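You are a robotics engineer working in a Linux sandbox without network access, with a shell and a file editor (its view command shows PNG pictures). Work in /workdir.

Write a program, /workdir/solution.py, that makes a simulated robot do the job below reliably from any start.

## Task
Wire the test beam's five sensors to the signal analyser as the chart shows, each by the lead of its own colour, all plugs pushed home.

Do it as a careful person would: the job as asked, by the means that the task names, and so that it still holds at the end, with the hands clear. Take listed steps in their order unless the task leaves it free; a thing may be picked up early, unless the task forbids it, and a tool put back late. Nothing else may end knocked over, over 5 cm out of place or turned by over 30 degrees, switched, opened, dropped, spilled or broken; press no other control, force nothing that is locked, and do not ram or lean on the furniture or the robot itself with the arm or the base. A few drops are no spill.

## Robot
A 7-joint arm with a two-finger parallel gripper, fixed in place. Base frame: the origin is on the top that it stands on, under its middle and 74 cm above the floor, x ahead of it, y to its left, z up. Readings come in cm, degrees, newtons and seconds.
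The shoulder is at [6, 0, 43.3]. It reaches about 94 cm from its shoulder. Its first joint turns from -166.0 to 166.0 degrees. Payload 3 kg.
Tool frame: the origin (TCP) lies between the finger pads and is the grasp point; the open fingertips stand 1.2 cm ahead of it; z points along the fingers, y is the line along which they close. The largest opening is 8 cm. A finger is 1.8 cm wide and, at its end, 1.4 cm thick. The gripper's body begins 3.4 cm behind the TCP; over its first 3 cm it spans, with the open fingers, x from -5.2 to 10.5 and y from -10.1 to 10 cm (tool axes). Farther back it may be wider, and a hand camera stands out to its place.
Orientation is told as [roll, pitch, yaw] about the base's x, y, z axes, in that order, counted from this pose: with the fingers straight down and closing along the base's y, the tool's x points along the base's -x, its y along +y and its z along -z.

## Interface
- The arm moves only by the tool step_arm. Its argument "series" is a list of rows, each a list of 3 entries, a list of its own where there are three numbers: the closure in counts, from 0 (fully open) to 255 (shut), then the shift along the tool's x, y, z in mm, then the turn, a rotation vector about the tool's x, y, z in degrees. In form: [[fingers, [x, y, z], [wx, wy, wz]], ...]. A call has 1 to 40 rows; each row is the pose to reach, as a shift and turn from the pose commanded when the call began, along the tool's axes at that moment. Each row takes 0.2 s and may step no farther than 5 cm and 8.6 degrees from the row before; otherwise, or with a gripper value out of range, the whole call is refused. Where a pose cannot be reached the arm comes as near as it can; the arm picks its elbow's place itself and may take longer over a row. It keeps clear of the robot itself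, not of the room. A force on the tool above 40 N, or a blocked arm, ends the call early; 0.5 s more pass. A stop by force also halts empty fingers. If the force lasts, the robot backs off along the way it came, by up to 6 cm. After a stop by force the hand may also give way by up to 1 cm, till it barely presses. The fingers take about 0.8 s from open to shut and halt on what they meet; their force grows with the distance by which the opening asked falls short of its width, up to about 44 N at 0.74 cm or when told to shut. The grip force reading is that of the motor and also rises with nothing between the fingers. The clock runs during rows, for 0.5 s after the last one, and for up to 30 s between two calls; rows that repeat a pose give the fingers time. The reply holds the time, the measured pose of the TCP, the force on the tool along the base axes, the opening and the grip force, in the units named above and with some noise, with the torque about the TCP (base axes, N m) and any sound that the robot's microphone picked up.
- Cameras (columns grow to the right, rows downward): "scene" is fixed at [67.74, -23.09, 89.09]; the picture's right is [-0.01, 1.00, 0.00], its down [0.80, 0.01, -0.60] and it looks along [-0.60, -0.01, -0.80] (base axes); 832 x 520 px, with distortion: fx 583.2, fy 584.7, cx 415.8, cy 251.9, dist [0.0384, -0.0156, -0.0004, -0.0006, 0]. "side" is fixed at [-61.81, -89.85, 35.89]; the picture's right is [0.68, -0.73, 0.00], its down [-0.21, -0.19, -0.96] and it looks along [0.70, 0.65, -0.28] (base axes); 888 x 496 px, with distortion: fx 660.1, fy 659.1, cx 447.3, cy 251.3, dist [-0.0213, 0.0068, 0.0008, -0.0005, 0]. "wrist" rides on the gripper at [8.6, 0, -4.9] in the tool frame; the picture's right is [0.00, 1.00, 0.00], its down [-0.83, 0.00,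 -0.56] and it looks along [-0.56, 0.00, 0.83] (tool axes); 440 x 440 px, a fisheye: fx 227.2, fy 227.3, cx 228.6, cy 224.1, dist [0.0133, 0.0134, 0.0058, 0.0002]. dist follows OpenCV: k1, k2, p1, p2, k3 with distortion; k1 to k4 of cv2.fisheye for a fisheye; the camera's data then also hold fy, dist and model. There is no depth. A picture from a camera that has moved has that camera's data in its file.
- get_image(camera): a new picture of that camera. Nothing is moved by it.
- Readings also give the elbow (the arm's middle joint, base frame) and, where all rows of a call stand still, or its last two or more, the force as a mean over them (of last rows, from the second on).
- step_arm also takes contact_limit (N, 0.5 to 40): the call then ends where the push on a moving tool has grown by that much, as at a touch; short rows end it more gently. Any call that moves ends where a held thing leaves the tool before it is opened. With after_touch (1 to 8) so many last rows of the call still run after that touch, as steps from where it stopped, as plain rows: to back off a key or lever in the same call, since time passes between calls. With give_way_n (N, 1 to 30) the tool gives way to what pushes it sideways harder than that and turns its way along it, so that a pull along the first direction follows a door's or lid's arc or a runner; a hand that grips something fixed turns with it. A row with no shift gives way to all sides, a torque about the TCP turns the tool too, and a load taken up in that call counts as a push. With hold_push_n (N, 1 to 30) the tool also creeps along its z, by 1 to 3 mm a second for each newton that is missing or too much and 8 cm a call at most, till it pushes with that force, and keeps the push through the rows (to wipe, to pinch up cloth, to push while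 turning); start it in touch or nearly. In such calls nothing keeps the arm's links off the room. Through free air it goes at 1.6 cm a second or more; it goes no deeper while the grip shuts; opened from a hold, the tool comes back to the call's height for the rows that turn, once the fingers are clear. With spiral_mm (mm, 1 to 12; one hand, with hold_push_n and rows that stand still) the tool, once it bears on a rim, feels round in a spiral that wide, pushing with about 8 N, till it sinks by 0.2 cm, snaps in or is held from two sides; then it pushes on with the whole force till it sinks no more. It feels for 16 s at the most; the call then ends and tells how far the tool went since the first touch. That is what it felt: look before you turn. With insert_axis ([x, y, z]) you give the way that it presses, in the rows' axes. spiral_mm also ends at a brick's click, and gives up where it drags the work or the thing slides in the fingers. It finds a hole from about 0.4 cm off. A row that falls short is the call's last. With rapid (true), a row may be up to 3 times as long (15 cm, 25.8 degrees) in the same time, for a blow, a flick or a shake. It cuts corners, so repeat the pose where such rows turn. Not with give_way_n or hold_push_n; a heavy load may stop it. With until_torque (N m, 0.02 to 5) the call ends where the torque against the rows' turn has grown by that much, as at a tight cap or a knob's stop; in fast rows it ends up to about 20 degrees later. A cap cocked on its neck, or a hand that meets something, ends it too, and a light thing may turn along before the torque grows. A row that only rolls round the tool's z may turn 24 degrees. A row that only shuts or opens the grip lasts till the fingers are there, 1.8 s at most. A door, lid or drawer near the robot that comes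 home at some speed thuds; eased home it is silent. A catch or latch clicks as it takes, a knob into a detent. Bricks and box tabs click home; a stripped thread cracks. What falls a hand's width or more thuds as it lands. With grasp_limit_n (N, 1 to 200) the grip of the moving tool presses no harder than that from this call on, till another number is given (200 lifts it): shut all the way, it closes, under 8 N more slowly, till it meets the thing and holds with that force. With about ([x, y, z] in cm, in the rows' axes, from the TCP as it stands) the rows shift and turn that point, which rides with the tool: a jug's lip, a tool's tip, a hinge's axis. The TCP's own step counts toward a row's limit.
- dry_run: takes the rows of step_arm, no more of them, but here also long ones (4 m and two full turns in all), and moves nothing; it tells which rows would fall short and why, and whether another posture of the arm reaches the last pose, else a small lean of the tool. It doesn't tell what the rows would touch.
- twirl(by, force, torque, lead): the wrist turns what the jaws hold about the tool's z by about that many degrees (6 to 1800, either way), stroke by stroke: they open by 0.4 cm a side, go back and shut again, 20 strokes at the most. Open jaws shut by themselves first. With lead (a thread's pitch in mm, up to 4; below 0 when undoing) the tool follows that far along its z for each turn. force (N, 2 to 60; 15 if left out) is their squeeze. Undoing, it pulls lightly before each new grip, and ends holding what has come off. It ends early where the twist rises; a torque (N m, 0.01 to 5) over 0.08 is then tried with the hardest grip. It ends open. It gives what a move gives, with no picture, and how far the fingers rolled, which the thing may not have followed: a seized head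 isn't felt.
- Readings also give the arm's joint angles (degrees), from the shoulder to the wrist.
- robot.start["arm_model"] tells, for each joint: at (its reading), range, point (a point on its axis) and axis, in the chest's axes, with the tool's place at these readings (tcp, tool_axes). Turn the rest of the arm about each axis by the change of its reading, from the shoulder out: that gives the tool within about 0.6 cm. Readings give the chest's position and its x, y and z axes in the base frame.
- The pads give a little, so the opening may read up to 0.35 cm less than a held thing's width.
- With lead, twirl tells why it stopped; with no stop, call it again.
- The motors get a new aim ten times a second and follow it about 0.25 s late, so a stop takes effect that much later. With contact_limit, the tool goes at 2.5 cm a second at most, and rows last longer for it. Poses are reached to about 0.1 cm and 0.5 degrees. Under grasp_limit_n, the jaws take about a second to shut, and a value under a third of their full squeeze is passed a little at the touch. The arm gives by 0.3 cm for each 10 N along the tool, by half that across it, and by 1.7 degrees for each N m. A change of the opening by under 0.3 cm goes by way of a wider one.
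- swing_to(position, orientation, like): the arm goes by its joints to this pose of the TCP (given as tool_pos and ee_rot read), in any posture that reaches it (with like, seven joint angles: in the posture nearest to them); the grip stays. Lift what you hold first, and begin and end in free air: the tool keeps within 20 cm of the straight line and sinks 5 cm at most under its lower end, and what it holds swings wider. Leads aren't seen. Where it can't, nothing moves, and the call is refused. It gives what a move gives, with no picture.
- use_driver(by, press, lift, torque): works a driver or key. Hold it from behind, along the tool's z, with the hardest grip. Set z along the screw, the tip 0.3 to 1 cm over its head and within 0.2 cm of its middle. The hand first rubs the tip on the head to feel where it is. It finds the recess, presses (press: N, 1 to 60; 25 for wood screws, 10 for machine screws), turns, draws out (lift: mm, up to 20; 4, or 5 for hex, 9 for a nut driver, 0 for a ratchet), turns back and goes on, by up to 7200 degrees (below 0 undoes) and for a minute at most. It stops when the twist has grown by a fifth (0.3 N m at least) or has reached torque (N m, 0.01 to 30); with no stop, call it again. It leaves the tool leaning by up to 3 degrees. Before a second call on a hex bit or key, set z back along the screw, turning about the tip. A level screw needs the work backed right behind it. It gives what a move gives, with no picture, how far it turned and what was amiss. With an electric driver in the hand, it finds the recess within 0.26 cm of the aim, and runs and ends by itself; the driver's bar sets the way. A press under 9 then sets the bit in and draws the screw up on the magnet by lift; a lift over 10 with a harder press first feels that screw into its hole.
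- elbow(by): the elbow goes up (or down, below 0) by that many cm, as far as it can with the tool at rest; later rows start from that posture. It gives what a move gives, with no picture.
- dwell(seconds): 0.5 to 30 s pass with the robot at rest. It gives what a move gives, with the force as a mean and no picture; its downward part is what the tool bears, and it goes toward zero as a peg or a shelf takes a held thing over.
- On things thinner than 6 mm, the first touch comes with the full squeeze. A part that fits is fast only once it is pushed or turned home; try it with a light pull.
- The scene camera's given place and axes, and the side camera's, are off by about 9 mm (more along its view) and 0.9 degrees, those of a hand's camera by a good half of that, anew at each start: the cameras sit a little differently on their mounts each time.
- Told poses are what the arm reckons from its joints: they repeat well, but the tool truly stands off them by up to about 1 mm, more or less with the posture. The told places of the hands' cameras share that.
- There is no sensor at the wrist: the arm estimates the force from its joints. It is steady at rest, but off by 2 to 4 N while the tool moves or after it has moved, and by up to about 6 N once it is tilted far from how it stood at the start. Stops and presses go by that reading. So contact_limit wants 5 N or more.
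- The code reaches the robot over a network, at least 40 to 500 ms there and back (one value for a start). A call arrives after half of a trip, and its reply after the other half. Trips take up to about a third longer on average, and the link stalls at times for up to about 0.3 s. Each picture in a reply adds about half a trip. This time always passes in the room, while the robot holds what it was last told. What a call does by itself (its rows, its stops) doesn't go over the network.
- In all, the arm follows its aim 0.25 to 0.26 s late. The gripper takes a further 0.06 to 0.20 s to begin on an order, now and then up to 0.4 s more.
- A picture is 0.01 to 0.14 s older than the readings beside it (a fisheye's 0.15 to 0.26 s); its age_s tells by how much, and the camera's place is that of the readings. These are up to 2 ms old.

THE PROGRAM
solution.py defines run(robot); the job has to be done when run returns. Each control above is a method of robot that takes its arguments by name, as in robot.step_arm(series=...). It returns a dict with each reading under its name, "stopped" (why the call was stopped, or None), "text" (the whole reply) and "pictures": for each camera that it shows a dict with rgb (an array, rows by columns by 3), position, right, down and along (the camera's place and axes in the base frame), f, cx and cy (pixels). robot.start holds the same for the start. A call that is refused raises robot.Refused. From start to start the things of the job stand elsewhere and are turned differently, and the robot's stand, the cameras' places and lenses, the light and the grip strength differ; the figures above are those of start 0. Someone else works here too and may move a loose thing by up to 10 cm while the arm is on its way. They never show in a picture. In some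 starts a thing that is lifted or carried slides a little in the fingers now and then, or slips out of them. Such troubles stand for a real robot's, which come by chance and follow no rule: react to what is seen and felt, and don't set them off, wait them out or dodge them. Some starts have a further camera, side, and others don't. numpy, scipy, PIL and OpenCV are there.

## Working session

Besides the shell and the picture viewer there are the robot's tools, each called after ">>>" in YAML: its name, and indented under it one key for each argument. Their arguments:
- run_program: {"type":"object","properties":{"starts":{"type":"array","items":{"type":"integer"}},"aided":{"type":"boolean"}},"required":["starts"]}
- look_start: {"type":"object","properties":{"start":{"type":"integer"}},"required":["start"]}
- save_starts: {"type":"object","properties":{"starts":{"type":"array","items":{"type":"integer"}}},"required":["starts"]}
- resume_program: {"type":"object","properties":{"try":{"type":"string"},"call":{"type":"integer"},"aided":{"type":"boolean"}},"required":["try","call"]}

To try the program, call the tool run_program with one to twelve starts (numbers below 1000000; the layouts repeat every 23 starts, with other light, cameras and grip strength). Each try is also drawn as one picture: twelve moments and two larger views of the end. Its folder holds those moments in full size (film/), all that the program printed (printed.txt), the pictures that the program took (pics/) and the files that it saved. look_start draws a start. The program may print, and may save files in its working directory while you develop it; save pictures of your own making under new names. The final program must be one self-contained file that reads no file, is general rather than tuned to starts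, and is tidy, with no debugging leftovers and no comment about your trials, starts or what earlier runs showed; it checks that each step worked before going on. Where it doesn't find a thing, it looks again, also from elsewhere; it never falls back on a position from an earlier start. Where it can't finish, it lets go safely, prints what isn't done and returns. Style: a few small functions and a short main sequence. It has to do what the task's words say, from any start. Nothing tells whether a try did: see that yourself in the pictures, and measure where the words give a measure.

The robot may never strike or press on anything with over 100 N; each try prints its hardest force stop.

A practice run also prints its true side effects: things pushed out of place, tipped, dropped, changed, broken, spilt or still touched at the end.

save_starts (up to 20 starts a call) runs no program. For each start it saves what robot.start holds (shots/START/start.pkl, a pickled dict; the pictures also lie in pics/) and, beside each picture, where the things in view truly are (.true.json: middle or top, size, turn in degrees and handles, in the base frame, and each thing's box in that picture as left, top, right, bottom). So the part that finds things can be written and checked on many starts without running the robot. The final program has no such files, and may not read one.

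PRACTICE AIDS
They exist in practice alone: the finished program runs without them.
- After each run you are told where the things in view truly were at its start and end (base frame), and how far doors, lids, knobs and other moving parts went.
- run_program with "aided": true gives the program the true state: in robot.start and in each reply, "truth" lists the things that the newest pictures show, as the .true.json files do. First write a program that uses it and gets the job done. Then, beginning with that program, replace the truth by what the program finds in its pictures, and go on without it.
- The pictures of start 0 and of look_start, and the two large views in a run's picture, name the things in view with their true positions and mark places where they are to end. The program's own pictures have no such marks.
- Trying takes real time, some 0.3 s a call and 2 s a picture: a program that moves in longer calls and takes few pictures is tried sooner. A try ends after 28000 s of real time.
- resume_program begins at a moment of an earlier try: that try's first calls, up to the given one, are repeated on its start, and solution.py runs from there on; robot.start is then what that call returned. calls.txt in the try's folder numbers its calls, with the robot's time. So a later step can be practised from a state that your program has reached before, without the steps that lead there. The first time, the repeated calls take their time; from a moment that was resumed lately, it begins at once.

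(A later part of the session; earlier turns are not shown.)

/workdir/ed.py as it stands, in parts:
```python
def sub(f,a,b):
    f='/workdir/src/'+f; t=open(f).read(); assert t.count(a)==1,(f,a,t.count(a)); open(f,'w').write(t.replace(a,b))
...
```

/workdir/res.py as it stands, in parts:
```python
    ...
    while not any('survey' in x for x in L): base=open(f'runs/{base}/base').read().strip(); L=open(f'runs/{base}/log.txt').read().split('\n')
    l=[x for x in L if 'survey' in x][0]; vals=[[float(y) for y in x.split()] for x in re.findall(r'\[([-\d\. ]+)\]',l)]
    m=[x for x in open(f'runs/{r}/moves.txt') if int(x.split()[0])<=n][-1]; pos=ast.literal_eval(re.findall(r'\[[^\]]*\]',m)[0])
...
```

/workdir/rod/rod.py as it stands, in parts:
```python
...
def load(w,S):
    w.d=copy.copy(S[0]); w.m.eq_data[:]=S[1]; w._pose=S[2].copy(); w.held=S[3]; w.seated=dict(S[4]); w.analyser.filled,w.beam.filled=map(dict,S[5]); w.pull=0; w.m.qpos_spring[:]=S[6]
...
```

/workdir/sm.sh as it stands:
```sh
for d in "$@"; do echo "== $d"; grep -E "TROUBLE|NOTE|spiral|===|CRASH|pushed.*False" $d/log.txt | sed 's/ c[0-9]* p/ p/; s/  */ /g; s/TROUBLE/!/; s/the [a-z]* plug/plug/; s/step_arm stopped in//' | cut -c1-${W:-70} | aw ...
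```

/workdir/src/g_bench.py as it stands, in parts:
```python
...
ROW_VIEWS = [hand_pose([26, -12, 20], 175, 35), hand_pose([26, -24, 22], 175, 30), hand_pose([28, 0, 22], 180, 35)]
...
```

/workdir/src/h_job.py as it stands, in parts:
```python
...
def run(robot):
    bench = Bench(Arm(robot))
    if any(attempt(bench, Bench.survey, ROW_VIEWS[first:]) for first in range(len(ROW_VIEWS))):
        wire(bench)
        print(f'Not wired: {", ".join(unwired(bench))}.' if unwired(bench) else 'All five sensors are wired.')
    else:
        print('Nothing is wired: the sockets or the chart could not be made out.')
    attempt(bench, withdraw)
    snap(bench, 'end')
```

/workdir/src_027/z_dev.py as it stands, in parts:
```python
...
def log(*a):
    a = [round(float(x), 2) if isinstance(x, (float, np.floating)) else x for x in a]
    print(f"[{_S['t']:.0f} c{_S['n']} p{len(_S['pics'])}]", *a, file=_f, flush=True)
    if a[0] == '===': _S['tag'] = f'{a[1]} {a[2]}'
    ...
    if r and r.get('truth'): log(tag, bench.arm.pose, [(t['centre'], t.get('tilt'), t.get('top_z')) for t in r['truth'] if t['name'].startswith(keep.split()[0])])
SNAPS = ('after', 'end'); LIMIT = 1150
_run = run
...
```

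>>> run_program:
  starts: [109,107,122]
  aided: true

```text
start 109: the program ran to its end; ended at 116 s after 62 calls; force stops 0; side effects: none; picture: runs/028_start109/film.png
truly, at the start (base frame, cm): red lead middle [-6.6, -36.8, 0.4]; red plug middle [-8.9, -23.9, 0.7], turned 0.0 degrees; red plug middle [-4.8, -23.9, 0.7], turned 0.0 degrees; yellow lead middle [9.3, -66.3, 0.5]; yellow plug middle [-3.6, -67.7, 0.7], turned -90.0 degrees; yellow plug middle [-3.6, -63.7, 0.7], turned -90.0 degrees; green lead middle [-8.4, -29.4, 0.2]; green plug middle [-4.0, -17.1, 0.7], turned -28.0 degrees; green plug middle [-0.5, -18.9, 0.7], turned -28.0 degrees; blue lead middle [18.7, -64.8, 0.3]; blue plug middle [6.6, -60.0, 0.7], turned -120.0 degrees; blue plug middle [8.6, -56.7, 0.7], turned 60.0 degrees; white lead middle [6.6, -37.8, 0.3]; white plug middle [4.7, -24.9, 0.7], turned 180.0 degrees; white plug middle [8.6, -24.9, 0.7], turned 0.0 degrees; signal analyser middle [22.1, -31.2, 2.6], turned -93.0 degrees
truly, at the end (base frame, cm): red lead middle [-6.6, -36.8, 0.4]; red plug middle [-8.9, -23.9, 0.7], turned 0.0 degrees; red plug middle [-4.8, -23.9, 0.7], turned 0.0 degrees; yellow lead middle [9.3, -66.3, 0.5]; yellow plug middle [-3.6, -67.7, 0.7], turned -90.0 degrees; yellow plug middle [-3.6, -63.7, 0.7], turned -90.0 degrees; green lead middle [-8.4, -29.4, 0.2]; green plug middle [-4.0, -17.1, 0.7], turned -28.0 degrees; green plug middle [-0.5, -18.9, 0.7], turned -28.0 degrees; blue lead middle [18.7, -64.8, 0.3]; blue plug middle [6.6, -60.0, 0.7], turned -120.0 degrees; blue plug middle [8.6, -56.7, 0.7], turned 60.0 degrees; white lead middle [6.6, -37.8, 0.3]; white plug middle [4.7, -24.9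, 0.7], turned 180.0 degrees; white plug middle [8.6, -24.9, 0.7], turned 0.0 degrees; sensor test beam middle [22.5, 1.0, 2.8], turned -90.0 degrees

start 107: the program ran to its end; ended at 114 s after 63 calls; force stops 0; side effects: none; picture: runs/028_start107/film.png
truly, at the start (base frame, cm): red lead middle [-7.3, -31.4, 0.3]; red plug middle [-8.9, -18.5, 0.7], turned 179.0 degrees; red plug middle [-5.0, -18.6, 0.7], turned -1.0 degrees; yellow lead middle [9.3, -61.2, 0.4]; yellow plug middle [-3.6, -62.7, 0.7], turned -90.0 degrees; yellow plug middle [-3.6, -58.7, 0.7], turned -90.0 degrees; green lead middle [-0.1, -31.9, 0.3]; green plug middle [-2.0, -18.9, 0.7], turned 180.0 degrees; green plug middle [1.9, -18.9, 0.7], turned 0.0 degrees; blue lead middle [17.2, -57.9, 0.3]; blue plug middle [4.4, -55.5, 0.7], turned -110.0 degrees; blue plug middle [5.7, -51.9, 0.7], turned 70.0 degrees; white lead middle [7.1, -31.8, 0.3]; white plug middle [4.8, -18.9, 0.7], turned 180.0 degrees; white plug middle [8.8, -18.9, 0.7], turned 0.0 degrees; signal analyser middle [22.5, -24.9, 2.6], turned -101.0 degrees
truly, at the end (base frame, cm): red lead middle [-7.3, -31.4, 0.3]; red plug middle [-8.9, -18.5, 0.7], turned 179.0 degrees; red plug middle [-5.0, -18.6, 0.7], turned -1.0 degrees; yellow lead middle [9.3, -61.2, 0.4]; yellow plug middle [-3.6, -62.7, 0.7], turned -90.0 degrees; yellow plug middle [-3.6, -58.7, 0.7], turned -90.0 degrees; green lead middle [-0.1, -31.9, 0.3]; green plug middle [-2.0, -18.9, 0.7], turned 180.0 degrees; green plug middle [1.9, -18.9, 0.7], turned 0.0 degrees; blue lead middle [17.2, -57.9, 0.3]; blue plug middle [4.4, -55.5, 0.7], turned -110.0 degrees; blue plug middle [5.7, -51.9, 0.7],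 turned 70.0 degrees; white lead middle [7.1, -31.8, 0.3]; white plug middle [4.8, -18.9, 0.7], turned 180.0 degrees; white plug middle [8.8, -18.9, 0.7], turned 0.0 degrees; sensor test beam middle [22.5, 6.0, 2.8], turned -90.0 degrees

start 122: the program ran to its end; ended at 114 s after 62 calls; force stops 0; side effects: none; picture: runs/028_start122/film.png
truly, at the start (base frame, cm): red lead middle [-7.1, -36.8, 0.3]; red plug middle [-8.8, -23.9, 0.7], turned 180.0 degrees; red plug middle [-4.8, -23.9, 0.7], turned 0.0 degrees; yellow lead middle [9.3, -66.3, 0.4]; yellow plug middle [-3.6, -67.7, 0.7], turned -90.0 degrees; yellow plug middle [-3.6, -63.7, 0.7], turned -90.0 degrees; green lead middle [0.0, -36.9, 0.3]; green plug middle [-2.0, -23.9, 0.7], turned 180.0 degrees; green plug middle [1.9, -23.9, 0.7], turned 0.0 degrees; blue lead middle [16.7, -62.9, 0.3]; blue plug middle [3.7, -61.1, 0.7], turned -108.0 degrees; blue plug middle [4.9, -57.5, 0.7], turned 73.0 degrees; white lead middle [7.1, -36.8, 0.3]; white plug middle [4.8, -23.9, 0.7], turned 180.0 degrees; white plug middle [8.8, -23.9, 0.7], turned 0.0 degrees; signal analyser middle [22.9, -30.8, 2.6], turned -108.0 degrees
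truly, at the end (base frame, cm): red lead middle [-7.1, -36.8, 0.3]; red plug middle [-8.8, -23.9, 0.7], turned 180.0 degrees; red plug middle [-4.8, -23.9, 0.7], turned 0.0 degrees; yellow lead middle [9.3, -66.3, 0.4]; yellow plug middle [-3.6, -67.7, 0.7], turned -90.0 degrees; yellow plug middle [-3.6, -63.7, 0.7], turned -90.0 degrees; green lead middle [0.0, -36.9, 0.3]; green plug middle [-2.0, -23.9, 0.7], turned 180.0 degrees; green plug middle [1.9, -23.9, 0.7], turned 0.0 degrees; blue lead middle [16.7, -62.9, 0.3]; blue plug middle [3.7, -61.1, 0.7], turned -108.0 degrees; blue plug middle [4.9, -57.5, 0.7], turned 73.0 degrees; white lead middle [7.1, -36.8, 0.3]; white plug middle [4.8, -23.9, 0.7], turned 180.0 degrees; white plug middle [8.8, -23.9, 0.7], turned 0.0 degrees; sensor test beam middle [22.5, 1.0, 2.8], turned -90.0 degrees
```

```bash
cd /workdir; for s in 109 107 122; do cut -c1-175 runs/028_start$s/log.txt | sed 's/  */ /g'; done
```

```text
[22 c14 p4] chart [ 37.5 -19.56 2. ] [2 3 1 6 4] [0.91 0.9 0.89 0.91 0.91] [0.75 0.74 0.61 0.74 0.68]
[37 c20 p6] survey [ 0.37 -0.09 1.38 -0.6 0.34 -0.39] [ 22.1 -31.22 5.31 -93.37] [ 22.57 -1.56 5.71 -90.11] [ 37.5 -19.56 2. ] {'red': 1, 'yellow': 2, 'green': 0,
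[50 c27 p8] chart [ 37.62 -19.56 1.25] [2 3 1 6 4] [0.88 0.9 0.86 0.91 0.92] [0.73 0.74 0.61 0.74 0.66]
[50 c27 p8] view [ 0.08 0.03 0.02 -0.33 -0.1 0.1 ] [-79.0, -28.1, 29.2, 166.3, 43.8, 41.1, -101.0] 0.95 True
[54 c30 p9] chart [ 37.5 -19.5 1.25] [2 3 1 6 4] [0.89 0.9 0.89 0.9 0.9 ] [0.73 0.74 0.63 0.71 0.67]
[54 c30 p9] view [-0.05 -0.04 -0.05 0.14 0.3 -0.2 ] [-74.3, -34.3, 40.0, 166.7, 47.1, 42.0, -79.4] 0.94 True
[58 c33 p10] chart [ 37.56 -19.38 1.25] [2 3 1 6 4] [0.9 0.91 0.88 0.91 0.91] [0.72 0.75 0.6 0.73 0.67]
[58 c33 p10] view [ 0.01 -0.05 -0.01 -0.17 -0.1 -0.1 ] [-86.3, -12.4, 27.1, 149.4, 30.3, 44.5, -106.9] 0.95 True
[90 c52 p16] chart [ 37.66 -19.69 1.38] [2 3 1 6 4] [0.9 0.91 0.9 0.91 0.89] [0.73 0.74 0.62 0.73 0.68]
[105 c58 p18] survey [ 0.41 -0.05 1.41 -0.46 0.32 -0.47] [ 22.12 -31.2 5.28 -93.33] [ 22.55 -1.55 5.69 -90.04] [ 37.66 -19.69 1.38] {'red': 1, 'yellow': 2, 'green': 
[115 c62 p19] TROUBLE survey the sockets were not found
[115 c62 p19] real 152.39
[21 c14 p4] chart [39.09 -7. -5.38] [2 3 1 6 4] [0.9 0.89 0.88 0.92 0.93] [0.75 0.72 0.6 0.73 0.67]
[36 c20 p6] survey [-0.08 0.64 -0.47 -0.09 0.47 0.29] [ 22.56 -24.9 5.28 -101.11] [ 22.6 3.34 5.73 -90.07] [39.09 -7. -5.38] {'red': 1, 'yellow': 2, 'green': 0
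[49 c27 p8] chart [39.03 -7. -5.38] [2 3 1 6 4] [0.89 0.91 0.89 0.92 0.91] [0.75 0.74 0.6 0.73 0.66]
[49 c27 p8] view [ 0. 0.06 0.04 -0.08 0.1 0.29] [-69.7, -26.7, 19.2, 167.1, 37.5, 38.1, -96.8] 0.83 True
[53 c30 p9] chart [39. -7.19 -5.62] [2 3 1 6 4] [0.91 0.92 0.88 0.9 0.92] [0.74 0.73 0.59 0.73 0.65]
[53 c30 p9] view [-0.05 0.01 0. 0.02 -0. -0.1 ] [-66.1, -31.8, 31.2, 167.7, 40.9, 38.4, -74.9] 0.89 True
[57 c33 p10] chart [38.84 -6.88 -5.88] [2 3 1 6 4] [0.92 0.9 0.89 0.92 0.91] [0.73 0.73 0.63 0.74 0.67]
[57 c33 p10] view [ 0.03 -0.04 -0.02 -0.1 -0.1 -0. ] [-76.2, -11.6, 17.0, 149.6, 27.4, 43.3, -104.8] 0.77 True
[89 c53 p16] chart [38.72 -6.88 -5.75] [2 3 1 6 4] [0.92 0.91 0.91 0.91 0.9 ] [0.75 0.74 0.6 0.73 0.65]
[104 c59 p18] survey [-0.05 0.6 -0.46 -0.17 0.41 0.29] [ 22.56 -24.89 5.27 -101.11] [ 22.59 3.33 5.72 -90.06] [38.72 -6.88 -5.75] {'red': 1, 'yellow': 2, 'green':
[114 c63 p19] TROUBLE survey the sockets were not found
[114 c63 p19] real 150.07
[22 c14 p4] chart [ 37.84 -11.56 0.88] [2 3 1 6 4] [0.9 0.91 0.9 0.91 0.93] [0.74 0.75 0.6 0.75 0.64]
[37 c20 p6] survey [-0.08 0.66 0.86 0.02 -0.32 0.13] [ 22.78 -30.8 5.27 -108.21] [ 22.44 -1.67 5.72 -90.09] [ 37.84 -11.56 0.88] {'red': 1, 'yellow': 2, 'green'
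[50 c27 p8] chart [ 37.91 -11.81 1.38] [2 3 1 6 4] [0.89 0.9 0.89 0.91 0.9 ] [0.72 0.73 0.62 0.75 0.68]
[50 c27 p8] view [ 0.07 0.02 0. -0.03 -0.2 0.1 ] [-79.0, -28.0, 29.2, 166.2, 43.9, 41.2, -101.4] 0.9 True
[54 c30 p9] chart [ 37.66 -11.56 0.75] [2 3 1 6 4] [0.91 0.91 0.87 0.92 0.88] [0.72 0.73 0.6 0.74 0.68]
[54 c30 p9] view [-0.09 0.07 -0.04 0.02 0.1 -0.1 ] [-74.3, -34.8, 40.3, 167.0, 47.8, 42.1, -79.6] 0.92 True
[58 c33 p10] chart [ 37.66 -11.88 0.62] [2 3 1 6 4] [0.9 0.91 0.87 0.91 0.9 ] [0.73 0.74 0.6 0.75 0.68]
[58 c33 p10] view [ 0.07 -0.09 0. 0. -0. -0. ] [-87.4, -12.4, 28.3, 149.3, 30.5, 44.4, -107.1] 0.89 True
[89 c52 p16] chart [ 38. -11.81 1.38] [2 3 1 6 4] [0.89 0.91 0.89 0.9 0.92] [0.73 0.74 0.6 0.74 0.66]
[104 c58 p18] survey [-0.06 0.64 0.86 -0.02 -0.33 0.08] [ 22.79 -30.78 5.26 -108.16] [ 22.4 -1.65 5.7 -90. ] [ 38. -11.81 1.38] {'red': 1, 'yellow': 2, 'gree
[114 c62 p19] TROUBLE survey the sockets were not found
[114 c62 p19] real 153.96
```

```bash
cd /workdir; python - <<'E'
from ed import *
sub('h_job.py','ROW_VIEWS[first:]) for first','ROW_VIEWS[first:] + ROW_VIEWS[:first]) for first')
import re,glob,numpy as np
np.set_printoptions(suppress=True,precision=1,linewidth=200)
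R=[]
for d in sorted(glob.glob('runs/02[67]_*')):
    T=open(d+'/log.txt').read().split('\n'); sp=None
    vec=lambda l,k=0: np.array([float(v) for v in re.findall(r'\[([-\d\. ]+)\]',l)[k].split()])
    for l in T:
        if '===' in l: c=l.split()[-2]
        if '] spot' in l: sp=vec(l)
        elif '] close' in l and sp is not None:
            p=vec(l); e=p[:2]-sp[:2]; a=np.radians(sp[2]); R.append((d[5:],c,p,np.array([e@[np.cos(a),np.sin(a)],e@[-np.sin(a),np.cos(a)],p[2]-sp[2]]))); sp=None
E=np.array([r[3] for r in R]); print(len(R)); print(np.percentile(E,[0,5,25,50,75,95,100],axis=0))
print(np.percentile([r[2] for r in R],[0,5,25,50,75,95,100],axis=0))
for r in R:
    if np.linalg.norm(r[3][:2])>7 or r[2][0]<-6: print(*r)
E
sed -i 's/LIMIT = 1150/LIMIT = 1500/' src/z_dev.py; sed -i 's/LIMIT = 1150/LIMIT = 1500/' res.py; sh mk.sh
```

```text
114
[[  -7.6  -15.  -218.5]
 [  -3.9   -5.9   -6.5]
 [  -1.6   -2.1    7.8]
 [   0.4   -0.3   13.1]
 [   2.1    1.4   17.4]
 [   7.7    5.6   25.3]
 [  21.7   20.3   47.8]]
[[-13.3 -76.5  16.5]
 [ -4.3 -59.3 213.4]
 [  0.3 -51.6 234. ]
 [  1.9 -46.2 240.8]
 [  3.5 -43.  245.2]
 [  7.  -39.7 252.5]
 [ 14.6 -36.2 267.8]]
026_start47 yellow [  9.2 -48.6 244.5] [-1.5  8.5 19.5]
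026_start47 blue [ 14.6 -68.1 267.8] [ 2.2 20.3 47.8]
026_start50 blue [  1.  -62.2 252. ] [ 7.2  3.7 27. ]
026_start52 blue [ -5.6 -76.5  17.2] [  21.7   12.6 -202.8]
026_start54 green [ -0.8 -36.2  16.5] [  -4.8   -7.8 -218.5]
026_start54 red [  3.  -53.4 239.2] [7.7 3.1 4.2]
026_start60 green [  2.1 -36.5 241.5] [-5.3 -5.3  6.5]
026_start60 yellow [ -7.3 -39.1 214.5] [ 0.8 -7.9 -5.5]
026_start60 blue [ -6.1 -60.2 231. ] [11.7 -0.1 11. ]
026_start62 red [  0.  -55.3 196.5] [  9.8   5.2 -33.5]
026_start68 white [ -1.4 -55.2 234. ] [11.4  6.1 14. ]
026_start68 blue [  9.1 -69.  252. ] [ 7.2 17.1 32. ]
027_start101 green [  1.5 -44.1 249. ] [-6.1 -5.9  9. ]
027_start104 green [  6.7 -38.6 253.5] [-7.6  0.  18.5]
027_start111 yellow [ -6.3 -40.5 214.5] [ 3.1 -5.2 -5.5]
027_start113 white [ -2.2 -54.5 233.2] [10.4  3.1 13.2]
027_start117 white [ -4.6 -47.7 229.5] [ 7.9  0.8 14.5]
027_start117 blue [  0.4 -45.  211.5] [-2.8 -7.2 -8.5]
027_start122 yellow [-13.3 -44.4 205.5] [  6.9 -15.  -19.5]
1276 solution.py
```

>>> run_program:
  starts: [111,117,122,109,145,147,149,141,139,155,140,157]
  aided: true

```text
start 111: the program ran to its end; ended at 846 s after 336 calls; force stops 0; side effects: none; picture: runs/029_start111/film.png
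truly, at the start (base frame, cm): red lead middle [-7.1, -31.8, 0.3]; red plug middle [-8.8, -18.9, 0.7], turned 180.0 degrees; red plug middle [-4.8, -18.9, 0.7], turned 0.0 degrees; yellow lead middle [9.3, -61.0, 0.3]; yellow plug middle [-3.6, -62.9, 0.7], turned -90.0 degrees; yellow plug middle [-3.6, -58.9, 0.7], turned 90.0 degrees; green lead middle [0.0, -31.9, 0.3]; green plug middle [-2.0, -18.9, 0.7], turned 180.0 degrees; green plug middle [2.0, -18.9, 0.7], turned 0.0 degrees; blue lead middle [10.0, -53.5, 0.3]; blue plug middle [-2.9, -55.4, 0.7], turned -91.0 degrees; blue plug middle [-2.9, -51.4, 0.7], turned 89.0 degrees; white lead middle [7.2, -33.8, 0.3]; white plug middle [4.9, -20.9, 0.7], turned -180.0 degrees; white plug middle [8.9, -20.8, 0.7], turned 1.0 degrees; signal analyser middle [22.3, -25.2, 2.6], turned -93.0 degrees
truly, at the end (base frame, cm): red lead middle [21.7, -5.4, 7.8]; red plug middle [22.5, -19.2, 6.5], turned 162.0 degrees; red plug middle [22.5, 13.0, 6.9], turned 119.0 degrees; yellow lead middle [21.9, -9.4, 7.3]; yellow plug middle [22.3, -23.2, 6.6], turned 154.0 degrees; yellow plug middle [22.5, 8.2, 6.9], turned 110.0 degrees; green lead middle [24.4, -7.8, 6.4]; green plug middle [22.7, -15.2, 6.6], turned 163.0 degrees; green plug middle [22.5, 3.4, 6.9], turned 138.0 degrees; blue lead middle [22.3, -19.9, 9.5]; blue plug middle [21.8, -35.2, 6.5], turned 159.0 degrees; blue plug middle [22.5, -1.4, 6.9], turned 54.0 degrees; white lead middle [24.3, -20.2, 7.1]; white plug middle [22.2, -27.2, 6.5], turned 167.0 degrees; white plug middle [22.5, -6.2, 6.9], turned 74.0 degrees; signal analyser middle [22.3, -25.2, 2.6], turned -93.0 degrees
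truly, parts that move: desk lamp switch slides from 0 (shut) to 2 (open) mm: -0 at the start, -0 to -0 on the way, -0 at the end
All five sensors are wired.

start 117: the program ran to its end; ended at 787 s after 309 calls; force stops 0; side effects: none; picture: runs/029_start117/film.png
truly, at the start (base frame, cm): red lead middle [-7.2, -32.1, 0.3]; red plug middle [-8.9, -19.2, 0.7], turned 180.0 degrees; red plug middle [-4.9, -19.2, 0.7], turned 0.0 degrees; yellow lead middle [15.2, -61.5, 0.3]; yellow plug middle [2.2, -63.1, 0.7], turned -92.0 degrees; yellow plug middle [2.4, -59.1, 0.7], turned 88.0 degrees; green lead middle [0.0, -31.9, 0.3]; green plug middle [-2.0, -18.9, 0.7], turned 180.0 degrees; green plug middle [1.9, -18.9, 0.7], turned 0.0 degrees; blue lead middle [11.9, -52.9, 0.3]; blue plug middle [-0.9, -55.0, 0.7], turned -89.0 degrees; blue plug middle [-1.0, -51.1, 0.7], turned 91.0 degrees; white lead middle [7.1, -31.8, 0.3]; white plug middle [4.8, -18.9, 0.7], turned 180.0 degrees; white plug middle [8.8, -18.9, 0.7], turned 0.0 degrees; signal analyser middle [22.7, -25.5, 2.6], turned -89.0 degrees
truly, at the end (base frame, cm): red lead middle [21.7, -5.2, 7.2]; red plug middle [22.5, -19.5, 6.5], turned 167.0 degrees; red plug middle [22.5, 13.0, 6.9], turned 75.0 degrees; yellow lead middle [21.8, -9.5, 7.4]; yellow plug middle [22.6, -23.5, 6.5], turned 167.0 degrees; yellow plug middle [22.5, 8.2, 6.9], turned 65.0 degrees; green lead middle [24.4, -7.9, 5.9]; green plug middle [22.4, -15.5, 6.5], turned 173.0 degrees; green plug middle [22.5, 3.4, 6.9], turned 167.0 degrees; blue lead middle [23.2, -20.1, 8.8]; blue plug middle [22.9, -35.5, 6.5], turned 165.0 degrees; blue plug middle [22.5, -1.4, 6.9],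 turned 48.0 degrees; white lead middle [24.3, -20.3, 7.1]; white plug middle [22.7, -27.6, 6.5], turned 161.0 degrees; white plug middle [22.5, -6.2, 6.9], turned 90.0 degrees; signal analyser middle [22.7, -25.5, 2.6], turned -89.0 degrees
truly, parts that move: desk lamp switch slides from 0 (shut) to 2 (open) mm: -0 at the start, -0 to -0 on the way, -0 at the end
All five sensors are wired.

start 122: the program ran to its end; ended at 702 s after 281 calls; force stops 0; side effects: none; picture: runs/029_start122/film.png
truly, at the start (base frame, cm): red lead middle [-7.1, -36.8, 0.3]; red plug middle [-8.8, -23.9, 0.7], turned 180.0 degrees; red plug middle [-4.8, -23.9, 0.7], turned 0.0 degrees; yellow lead middle [9.3, -66.3, 0.4]; yellow plug middle [-3.6, -67.7, 0.7], turned -90.0 degrees; yellow plug middle [-3.6, -63.7, 0.7], turned -90.0 degrees; green lead middle [0.0, -36.9, 0.3]; green plug middle [-2.0, -23.9, 0.7], turned 180.0 degrees; green plug middle [1.9, -23.9, 0.7], turned 0.0 degrees; blue lead middle [16.7, -62.9, 0.3]; blue plug middle [3.7, -61.1, 0.7], turned -108.0 degrees; blue plug middle [4.9, -57.5, 0.7], turned 73.0 degrees; white lead middle [7.1, -36.8, 0.3]; white plug middle [4.8, -23.9, 0.7], turned 180.0 degrees; white plug middle [8.8, -23.9, 0.7], turned 0.0 degrees; signal analyser middle [22.9, -30.8, 2.6], turned -108.0 degrees
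truly, at the end (base frame, cm): red lead middle [20.1, -8.6, 8.3]; red plug middle [24.7, -25.0, 6.5], turned 136.0 degrees; red plug middle [22.5, 8.0, 6.9], turned 149.0 degrees; yellow lead middle [22.5, -14.9, 7.7]; yellow plug middle [23.5, -28.9, 6.5], turned 137.0 degrees; yellow plug middle [22.5, 3.2, 6.9], turned 90.0 degrees; green lead middle [27.2, -13.4, 5.8]; green plug middle [26.1, -21.2, 6.6], turned 153.0 degrees; green plug middle [22.5, -1.6, 7.0], turned 105.0 degrees; blue lead middle [20.5, -25.0, 9.7]; blue plug middle [19.8, -40.3, 6.5], turned 150.0 degrees; blue plug middle [22.5, -6.4, 6.9], turned 139.0 degrees; white lead middle [17.6, -22.3, 7.8]; white plug middle [22.3, -32.7, 6.5], turned 147.0 degrees; white plug middle [22.4, -11.2, 7.0], turned 164.0 degrees; signal analyser middle [22.9, -30.8, 2.6], turned -108.0 degrees
truly, parts that move: desk lamp switch slides from 0 (shut) to 2 (open) mm: -0 at the start, -0 to -0 on the way, -0 at the end
All five sensors are wired.

start 109: the program ran to its end; ended at 722 s after 290 calls; force stops 0; side effects: none; picture: runs/029_start109/film.png
truly, at the start (base frame, cm): red lead middle [-6.6, -36.8, 0.4]; red plug middle [-8.9, -23.9, 0.7], turned 0.0 degrees; red plug middle [-4.8, -23.9, 0.7], turned 0.0 degrees; yellow lead middle [9.3, -66.3, 0.5]; yellow plug middle [-3.6, -67.7, 0.7], turned -90.0 degrees; yellow plug middle [-3.6, -63.7, 0.7], turned -90.0 degrees; green lead middle [-8.4, -29.4, 0.2]; green plug middle [-4.0, -17.1, 0.7], turned -28.0 degrees; green plug middle [-0.5, -18.9, 0.7], turned -28.0 degrees; blue lead middle [18.7, -64.8, 0.3]; blue plug middle [6.6, -60.0, 0.7], turned -120.0 degrees; blue plug middle [8.6,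 -56.7, 0.7], turned 60.0 degrees; white lead middle [6.6, -37.8, 0.3]; white plug middle [4.7, -24.9, 0.7], turned 180.0 degrees; white plug middle [8.6, -24.9, 0.7], turned 0.0 degrees; signal analyser middle [22.1, -31.2, 2.6], turned -93.0 degrees
truly, at the end (base frame, cm): red lead middle [23.8, -10.9, 7.3]; red plug middle [22.5, 7.9, 6.9], turned -33.0 degrees; red plug middle [22.5, -25.3, 6.5], turned 169.0 degrees; yellow lead middle [22.1, -14.8, 7.5]; yellow plug middle [22.2, -29.2, 6.5], turned 151.0 degrees; yellow plug middle [22.5, 3.2, 6.9], turned 60.0 degrees; green lead middle [24.4, -13.2, 5.7]; green plug middle [22.7, -21.2, 6.6], turned -171.0 degrees; green plug middle [22.5, -1.6, 6.9], turned 151.0 degrees; blue lead middle [21.7, -25.3, 9.9]; blue plug middle [21.5, -41.2, 6.5], turned 165.0 degrees; blue plug middle [22.5, -6.4, 6.9], turned 58.0 degrees; white lead middle [23.9, -25.6, 7.2]; white plug middle [22.0, -33.2, 6.5], turned 168.0 degrees; white plug middle [22.5, -11.2, 6.9], turned 75.0 degrees; signal analyser middle [22.1, -31.2, 2.6], turned -93.0 degrees
truly, parts that move: desk lamp switch slides from 0 (shut) to 2 (open) mm: -0 at the start, -0 to -0 on the way, -0 at the end
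All five sensors are wired.

start 145: the program ran to its end; ended at 743 s after 311 calls; force stops 0; side effects: none; picture: runs/029_start145/film.png
truly, at the start (base frame, cm): red lead middle [-7.1, -36.8, 0.3]; red plug middle [-8.8, -23.9, 0.7], turned 180.0 degrees; red plug middle [-4.8, -23.9, 0.7], turned 0.0 degrees; yellow lead middle [9.3, -66.3, 0.4]; yellow plug middle [-3.6, -67.7, 0.7], turned -90.0 degrees; yellow plug middle [-3.6, -63.7, 0.7], turned -90.0 degrees; green lead middle [0.0, -36.9, 0.3]; green plug middle [-2.0, -23.9, 0.7], turned 180.0 degrees; green plug middle [1.9, -23.9, 0.7], turned 0.0 degrees; blue lead middle [16.7, -62.9, 0.3]; blue plug middle [3.7, -61.1, 0.7], turned -108.0 degrees; blue plug middle [4.9, -57.5, 0.7], turned 73.0 degrees; white lead middle [7.1, -36.8, 0.3]; white plug middle [4.8, -23.9, 0.7], turned 180.0 degrees; white plug middle [8.8, -23.9, 0.7], turned 0.0 degrees; signal analyser middle [22.9, -30.8, 2.6], turned -108.0 degrees
truly, at the end (base frame, cm): red lead middle [20.2, -8.8, 8.4]; red plug middle [24.7, -25.0, 6.5], turned 137.0 degrees; red plug middle [22.5, 8.0, 6.9], turned 151.0 degrees; yellow lead middle [19.2, -12.9, 9.1]; yellow plug middle [23.5, -28.9, 6.5], turned 153.0 degrees; yellow plug middle [22.5, 3.2, 6.9], turned 143.0 degrees; green lead middle [27.1, -13.4, 6.0]; green plug middle [26.1, -21.2, 6.6], turned 154.0 degrees; green plug middle [22.6, -1.6, 7.0], turned 75.0 degrees; blue lead middle [21.9, -25.2, 9.1]; blue plug middle [22.5, -6.4, 6.9], turned -89.0 degrees; blue plug middle [19.8, -40.3, 6.5], turned 157.0 degrees; white lead middle [17.7, -22.2, 7.8]; white plug middle [22.3, -32.7, 6.5], turned 149.0 degrees; white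 plug middle [22.5, -11.2, 6.9], turned 156.0 degrees; signal analyser middle [22.9, -30.8, 2.6], turned -108.0 degrees
truly, parts that move: desk lamp switch slides from 0 (shut) to 2 (open) mm: -0 at the start, -0 to -0 on the way, -0 at the end
All five sensors are wired.

start 147: the program ran to its end; ended at 733 s after 294 calls; force stops 0; side effects: none; picture: runs/029_start147/film.png
truly, at the start (base frame, cm): red lead middle [-7.1, -36.8, 0.3]; red plug middle [-8.8, -23.9, 0.7], turned 180.0 degrees; red plug middle [-4.8, -23.9, 0.7], turned 0.0 degrees; yellow lead middle [20.0, -66.1, 0.3]; yellow plug middle [7.4, -68.3, 0.7], turned 89.0 degrees; yellow plug middle [6.8, -62.0, 0.7], turned -102.0 degrees; green lead middle [0.0, -36.9, 0.3]; green plug middle [-2.0, -23.9, 0.7], turned 180.0 degrees; green plug middle [1.9, -23.9, 0.7], turned 0.0 degrees; blue lead middle [12.2, -62.5, 0.4]; blue plug middle [-1.0, -61.5, 0.7], turned 72.0 degrees; blue plug middle [0.2, -57.5, 0.7], turned 72.0 degrees; white lead middle [7.1, -36.8, 0.3]; white plug middle [4.8, -23.9, 0.7], turned 180.0 degrees; white plug middle [8.8, -23.9, 0.7], turned 0.0 degrees; signal analyser middle [22.4, -31.1, 2.6], turned -86.0 degrees
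truly, at the end (base frame, cm): red lead middle [21.5, -10.5, 7.7]; red plug middle [21.9, -25.1, 6.5], turned 169.0 degrees; red plug middle [22.5, 8.0, 6.9], turned 90.0 degrees; yellow lead middle [21.8, -14.7, 7.3]; yellow plug middle [22.2, -29.1, 6.5], turned 169.0 degrees; yellow plug middle [22.5, 3.2, 6.9], turned 104.0 degrees; green lead middle [23.7, -12.9, 5.9]; green plug middle [21.6, -21.1, 6.5], turned 175.0 degrees; green plug middle [22.5, -1.6, 6.9], turned 90.0 degrees; blue lead middle [23.6, -25.2, 8.5]; blue plug middle [23.2, -41.1, 6.5], turned 159.0 degrees; blue plug middle [22.5, -6.4, 6.9], turned 58.0 degrees; white lead middle [24.2, -25.7, 7.2]; white plug middle [22.6, -33.1, 6.5], turned 171.0 degrees; white plug middle [22.5, -11.2, 6.9], turned 99.0 degrees; signal analyser middle [22.4, -31.1, 2.6], turned -86.0 degrees
truly, parts that move: desk lamp switch slides from 0 (shut) to 2 (open) mm: -0 at the start, -0 to -0 on the way, -0 at the end
All five sensors are wired.

start 149: the program ran to its end; ended at 729 s after 300 calls; force stops 0; side effects: none; picture: runs/029_start149/film.png
truly, at the start (base frame, cm): red lead middle [-7.4, -35.2, 0.3]; red plug middle [-8.9, -22.3, 0.7], turned 178.0 degrees; red plug middle [-4.9, -22.4, 0.7], turned -2.0 degrees; yellow lead middle [9.3, -66.0, 0.3]; yellow plug middle [-3.6, -67.9, 0.7], turned -90.0 degrees; yellow plug middle [-3.6, -63.9, 0.7], turned 90.0 degrees; green lead middle [-0.1, -36.9, 0.3]; green plug middle [-2.0, -23.9, 0.7], turned 180.0 degrees; green plug middle [1.9, -23.9, 0.7], turned 0.0 degrees; blue lead middle [18.1, -59.6, 0.3]; blue plug middle [5.0, -60.4, 0.7], turned -95.0 degrees; blue plug middle [5.4, -56.5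, 0.7], turned 85.0 degrees; white lead middle [7.1, -36.4, 0.3]; white plug middle [5.0, -23.4, 0.7], turned 179.0 degrees; white plug middle [8.9, -23.5, 0.7], turned 0.0 degrees
truly, at the end (base frame, cm): red lead middle [21.9, -10.3, 7.3]; red plug middle [23.0, -25.0, 6.5], turned 166.0 degrees; red plug middle [22.5, 8.0, 6.9], turned 45.0 degrees; yellow lead middle [22.2, -14.6, 7.5]; yellow plug middle [23.0, -29.0, 6.5], turned 169.0 degrees; yellow plug middle [22.5, 3.2, 6.9], turned 66.0 degrees; green lead middle [24.4, -12.7, 6.1]; green plug middle [23.0, -21.0, 6.5], turned -180.0 degrees; green plug middle [22.5, -1.6, 6.9], turned 89.0 degrees; blue lead middle [23.4, -25.4, 8.9]; blue plug middle [23.0, -41.0, 6.5], turned 161.0 degrees; blue plug middle [22.5, -6.4, 6.9], turned 156.0 degrees; white lead middle [24.5, -25.9, 7.3]; white plug middle [23.0, -33.0, 6.5], turned 167.0 degrees; white plug middle [22.5, -11.2, 6.9], turned 145.0 degrees; signal analyser middle [23.0, -31.0, 2.6], turned -90.0 degrees
truly, parts that move: desk lamp switch slides from 0 (shut) to 2 (open) mm: -0 at the start, -0 to -0 on the way, -0 at the end
All five sensors are wired.

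start 141: the program ran to its end; ended at 698 s after 292 calls; force stops 0; side effects: none; picture: runs/029_start141/film.png
truly, at the start (base frame, cm): red lead middle [-7.1, -31.8, 0.3]; red plug middle [-8.8, -18.9, 0.7], turned 180.0 degrees; red plug middle [-4.8, -18.9, 0.7], turned 0.0 degrees; yellow lead middle [19.5, -64.4, 0.4]; yellow plug middle [6.5, -63.1, 0.7], turned 75.0 degrees; yellow plug middle [7.6, -59.2, 0.7], turned 75.0 degrees; green lead middle [0.0, -31.9, 0.3]; green plug middle [-2.0, -18.9, 0.7], turned 180.0 degrees; green plug middle [1.9, -18.9, 0.7], turned 0.0 degrees; blue lead middle [10.2, -61.1, 0.3]; blue plug middle [-1.0, -54.2, 0.7], turned -130.0 degrees; blue plug middle [1.5, -51.2, 0.7], turned 50.0 degrees; white lead middle [7.1, -31.8, 0.3]; white plug middle [4.8, -18.9, 0.7], turned 180.0 degrees; white plug middle [8.8, -18.9, 0.7], turned 0.0 degrees; signal analyser middle [22.1, -24.8, 2.6], turned -92.0 degrees
truly, at the end (base frame, cm): red lead middle [21.5, -4.9, 7.1]; red plug middle [22.3, -18.8, 6.5], turned 163.0 degrees; red plug middle [22.5, 13.0, 6.9], turned 75.0 degrees; yellow lead middle [21.5, -9.1, 7.4]; yellow plug middle [22.2, -22.8, 6.6], turned 179.0 degrees; yellow plug middle [22.5, 8.2, 6.9], turned 67.0 degrees; green lead middle [24.0, -7.3, 6.1]; green plug middle [22.5, -14.8, 6.5], turned 161.0 degrees; green plug middle [22.5, 3.4, 6.9], turned 130.0 degrees; blue lead middle [22.2, -19.7, 9.4]; blue plug middle [21.6, -34.8, 6.5], turned 162.0 degrees; blue plug middle [22.5, -1.4, 6.9], turned 55.0 degrees; white lead middle [24.2, -20.0, 7.1]; white plug middle [22.0, -26.8, 6.5], turned 169.0 degrees; white plug middle [22.5, -6.2, 6.9], turned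 75.0 degrees; signal analyser middle [22.1, -24.8, 2.6], turned -92.0 degrees
truly, parts that move: desk lamp switch slides from 0 (shut) to 2 (open) mm: -0 at the start, -0 to -0 on the way, -0 at the end
All five sensors are wired.

start 139: the program ran to its end; ended at 769 s after 298 calls; force stops 0; side effects: none; picture: runs/029_start139/film.png
truly, at the start (base frame, cm): red lead middle [-7.6, -29.7, 0.3]; red plug middle [-9.0, -16.7, 0.7], turned 177.0 degrees; red plug middle [-5.0, -16.9, 0.7], turned -2.0 degrees; yellow lead middle [9.3, -60.9, 0.3]; yellow plug middle [-3.6, -62.9, 0.7], turned -90.0 degrees; yellow plug middle [-3.6, -58.9, 0.7], turned 90.0 degrees; green lead middle [-0.1, -31.8, 0.3]; green plug middle [-2.0, -18.9, 0.7], turned 180.0 degrees; green plug middle [2.0, -18.9, 0.7], turned 0.0 degrees; blue lead middle [16.2, -49.4, 0.3]; blue plug middle [5.0, -55.9, 0.7], turned -69.0 degrees; blue plug middle [3.5, -52.3, 0.7], turned 111.0 degrees; white lead middle [7.2, -29.7, 0.3]; white plug middle [5.0, -16.8, 0.7], turned 180.0 degrees; white plug middle [9.0, -16.9, 0.7], turned 0.0 degrees; signal analyser middle [23.4, -24.4, 2.6], turned -91.0 degrees
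truly, at the end (base frame, cm): red lead middle [22.9, -5.0, 7.5]; red plug middle [23.5, -18.4, 6.5], turned 165.0 degrees; red plug middle [22.5, 13.0, 6.9], turned 75.0 degrees; yellow lead middle [23.0, -9.3, 7.6]; yellow plug middle [23.4, -22.4, 6.5], turned 165.0 degrees; yellow plug middle [22.5, 8.2, 6.9], turned 114.0 degrees; green lead middle [25.4, -7.2, 6.4]; green plug middle [23.5, -14.4, 6.5], turned 178.0 degrees; green plug middle [22.5, 3.4, 6.9], turned 136.0 degrees; blue lead middle [24.0, -19.9, 8.4]; blue plug middle [23.2, -34.4, 6.5], turned 167.0 degrees; blue plug middle [22.5, -1.4, 6.9], turned 151.0 degrees; white lead middle [25.3, -19.6, 7.1]; white plug middle [23.3, -26.4, 6.5], turned 171.0 degrees; white plug middle [22.4, -6.2, 7.0], turned 63.0 degrees; signal analyser middle [23.4, -24.4, 2.6], turned -91.0 degrees
truly, parts that move: desk lamp switch slides from 0 (shut) to 2 (open) mm: -0 at the start, -0 to -0 on the way, -0 at the end
All five sensors are wired.

start 155: the program ran to its end; ended at 845 s after 296 calls; force stops 0; side effects: none; picture: runs/029_start155/film.png
truly, at the start (base frame, cm): red lead middle [-6.6, -36.8, 0.4]; red plug middle [-8.9, -23.9, 0.7], turned 0.0 degrees; red plug middle [-4.8, -23.9, 0.7], turned 0.0 degrees; yellow lead middle [9.3, -66.3, 0.5]; yellow plug middle [-3.6, -67.7, 0.7], turned -90.0 degrees; yellow plug middle [-3.6, -63.7, 0.7], turned -90.0 degrees; green lead middle [-8.4, -29.4, 0.2]; green plug middle [-4.0, -17.1, 0.7], turned -28.0 degrees; green plug middle [-0.5, -18.9, 0.7], turned -28.0 degrees; blue lead middle [18.7, -64.8, 0.3]; blue plug middle [6.6, -60.0, 0.7], turned -120.0 degrees; blue plug middle [8.6, -56.7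, 0.7], turned 60.0 degrees; white lead middle [6.6, -37.8, 0.3]; white plug middle [4.7, -24.9, 0.7], turned 180.0 degrees; white plug middle [8.6, -24.9, 0.7], turned 0.0 degrees; signal analyser middle [22.1, -31.2, 2.6], turned -93.0 degrees
truly, at the end (base frame, cm): red lead middle [23.8, -10.7, 7.2]; red plug middle [22.5, 8.0, 6.9], turned -34.0 degrees; red plug middle [22.4, -25.2, 6.5], turned -161.0 degrees; yellow lead middle [22.1, -14.9, 7.5]; yellow plug middle [22.2, -29.2, 6.5], turned 151.0 degrees; yellow plug middle [22.5, 3.2, 6.9], turned 74.0 degrees; green lead middle [24.3, -13.1, 5.7]; green plug middle [22.6, -21.3, 6.5], turned -179.0 degrees; green plug middle [22.4, -1.6, 7.0], turned 134.0 degrees; blue lead middle [21.5, -25.3, 9.9]; blue plug middle [21.5, -41.2, 6.5], turned 163.0 degrees; blue plug middle [22.5, -6.4, 6.9], turned 44.0 degrees; white lead middle [23.9, -25.4, 7.2]; white plug middle [22.0, -33.2, 6.5], turned 163.0 degrees; white plug middle [22.5, -11.2, 6.9], turned 47.0 degrees; signal analyser middle [22.1, -31.2, 2.6], turned -93.0 degrees
truly, parts that move: desk lamp switch slides from 0 (shut) to 2 (open) mm: -0 at the start, -0 to -0 on the way, -0 at the end
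All five sensors are wired.

start 140: the program ran to its end; ended at 751 s after 296 calls; force stops 0; side effects: none; picture: runs/029_start140/film.png
truly, at the start (base frame, cm): red lead middle [-7.2, -32.1, 0.3]; red plug middle [-8.9, -19.2, 0.7], turned 180.0 degrees; red plug middle [-4.9, -19.2, 0.7], turned 0.0 degrees; yellow lead middle [15.2, -61.5, 0.3]; yellow plug middle [2.2, -63.1, 0.7], turned -92.0 degrees; yellow plug middle [2.4, -59.1, 0.7], turned 88.0 degrees; green lead middle [0.0, -31.9, 0.3]; green plug middle [-2.0, -18.9, 0.7], turned 180.0 degrees; green plug middle [1.9, -18.9, 0.7], turned 0.0 degrees; blue lead middle [11.9, -52.9, 0.3]; blue plug middle [-0.9, -55.0, 0.7], turned -89.0 degrees; blue plug middle [-1.0, -51.1, 0.7], turned 91.0 degrees; white lead middle [7.1, -31.8, 0.3]; white plug middle [4.8, -18.9, 0.7], turned 180.0 degrees; white plug middle [8.8, -18.9, 0.7], turned 0.0 degrees
truly, at the end (base frame, cm): red lead middle [21.6, -5.3, 7.6]; red plug middle [22.5, -19.5, 6.5], turned 167.0 degrees; red plug middle [22.5, 13.0, 6.9], turned 98.0 degrees; yellow lead middle [21.9, -9.3, 7.2]; yellow plug middle [22.6, -23.5, 6.5], turned 170.0 degrees; yellow plug middle [22.5, 8.2, 6.9], turned 43.0 degrees; green lead middle [24.6, -7.0, 5.4]; green plug middle [22.4, -15.5, 6.5], turned 178.0 degrees; green plug middle [22.5, 3.4, 6.9], turned 89.0 degrees; blue lead middle [24.0, -20.3, 8.1]; blue plug middle [22.9, -35.5, 6.5], turned 170.0 degrees; blue plug middle [22.5, -1.4, 6.9], turned 151.0 degrees; white lead middle [24.4, -20.8, 7.3]; white plug middle [22.7, -27.5, 6.5], turned 168.0 degrees; white plug middle [22.5, -6.2, 6.9], turned 157.0 degrees; signal analyser middle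 [22.7, -25.5, 2.6], turned -89.0 degrees
truly, parts that move: desk lamp switch slides from 0 (shut) to 2 (open) mm: -0 at the start, -0 to -0 on the way, -0 at the end
All five sensors are wired.

start 157: the program ran to its end; ended at 752 s after 319 calls; force stops 0; side effects: hk yellow lead is still touched; picture: runs/029_start157/film.png
truly, at the start (base frame, cm): red lead middle [-7.1, -31.8, 0.3]; red plug middle [-8.8, -18.9, 0.7], turned 180.0 degrees; red plug middle [-4.8, -18.9, 0.7], turned 0.0 degrees; yellow lead middle [9.3, -61.0, 0.3]; yellow plug middle [-3.6, -62.9, 0.7], turned -90.0 degrees; yellow plug middle [-3.6, -58.9, 0.7], turned 90.0 degrees; green lead middle [0.0, -31.9, 0.3]; green plug middle [-2.0, -18.9, 0.7], turned 180.0 degrees; green plug middle [2.0, -18.9, 0.7], turned 0.0 degrees; blue lead middle [10.0, -53.5, 0.3]; blue plug middle [-2.9, -55.4, 0.7], turned -91.0 degrees; blue plug middle [-2.9, -51.4, 0.7], turned 89.0 degrees; white lead middle [7.2, -33.8, 0.3]; white plug middle [4.9, -20.9, 0.7], turned -180.0 degrees; white plug middle [8.9, -20.8, 0.7], turned 1.0 degrees
truly, at the end (base frame, cm): red lead middle [21.7, -5.3, 7.2]; red plug middle [22.5, -19.2, 6.5], turned 165.0 degrees; red plug middle [22.5, 13.0, 6.9], turned 132.0 degrees; yellow lead middle [19.1, -7.8, 10.4]; yellow plug middle [22.4, -23.2, 6.5], turned 162.0 degrees; yellow plug middle [22.5, 8.2, 7.0], turned 165.0 degrees; green lead middle [24.5, -7.8, 5.9]; green plug middle [22.7, -15.2, 6.5], turned 168.0 degrees; green plug middle [22.5, 3.4, 6.9], turned 152.0 degrees; blue lead middle [23.0, -19.9, 8.4]; blue plug middle [21.8, -35.2, 6.5], turned 171.0 degrees; blue plug middle [22.4, -1.4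, 6.9], turned 139.0 degrees; white lead middle [25.0, -19.1, 7.0]; white plug middle [22.5, -6.2, 6.9], turned -107.0 degrees; white plug middle [22.2, -27.2, 6.5], turned 157.0 degrees; signal analyser middle [22.3, -25.2, 2.6], turned -93.0 degrees
truly, parts that move: desk lamp switch slides from 0 (shut) to 2 (open) mm: -0 at the start, -0 to -0 on the way, -0 at the end
All five sensors are wired.
```

```bash
cd /workdir; cp -r src src_029; for r in runs/029*; do s=${r##*start}; grep -E "===|stuck|spiral|TROUBLE|NOTE|pushed.*False|error" $r/log.txt | awk -v r="${r#runs/} L$((s%23))" '/===/{c=substr($5,1,1); next} /error/{if(st)e=e" err("$5","$6","$7")"; st=0; next} /pushed/{e=e" "c":p"$5$6$7$8; next} /spiral/{e=e" "c":sp"$5$6$7$8$9; next} /stuck/{st=1; next} /NOTE.*row 2/{next} {$1=$2=$3=""; e=e" "c":"substr($0,19,45)} END{print r, e}' | cut -c1-600; done; python - <<'E'
import pickle
L=pickle.load(open('/workdir/runs/029_start157/log.pkl','rb')); print([(i,p['tag']) for i,p in enumerate(L) if p['cam']=='scene'])
E
```

```text
029_start109 L17  w:xt_end the white plug was hemmed in
029_start111 L19  g:p[0.11-0.11-0.14] err(0.0,-0.24,0.0) g:p[0.07-0.09-0.07] g:sp[-0.30.06-1.]True y:p[0.11-0.12-0.05] err(0.03,0.0,5.0) w:xt_end the white plug was hemmed in b:xt_end the blue plug was hemmed in b:p[0.050.07-0.76] err(-0.08,0.08,-1.5)
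029_start117 L2  g:p[0.030.02-0.06] err(-0.33,0.51,-2.0) w:xt_end the white plug was hemmed in
029_start122 L7  w:p[0.120.05-0.72] err(-0.16,-0.04,-1.0)
029_start139 L1  w:xt_end the white plug was hemmed in
029_start140 L2  w:xt_end the white plug was hemmed in
029_start141 L3  w:xt_end the white plug was hemmed in
029_start145 L7  r:xt_end the red plug is not held well w:xt_end the white plug was hemmed in
029_start147 L9  w:xt_end the white plug was hemmed in
029_start149 L11  w:xt_end the white plug was hemmed in b:p[-0.-0.08-0.75][-1.2, err(-0.1,0.21,-2.5)
029_start155 L17  w:xt_end the white plug was hemmed in
029_start157 L19  y:p[0.110.01-0.09] err(-0.02,0.09,6.5) w:xt_end the white plug was hemmed in b:xt_end the blue plug was hemmed in
[(9, '9 green 0 after'), (13, '13 green 0 after'), (17, '17 red 0 after'), (21, '21 red 0 after'), (25, '25 yellow 0 after'), (30, '30 yellow 0 after'), (33, '33 white 0 after'), (37, '37 white 1 after'), (41, '41 white 0 after'), (44, '44 blue 0 after'), (48, '48 blue 1 after'), (52, '52 blue 0 after'), (55, '55 blue 0 end')]
```

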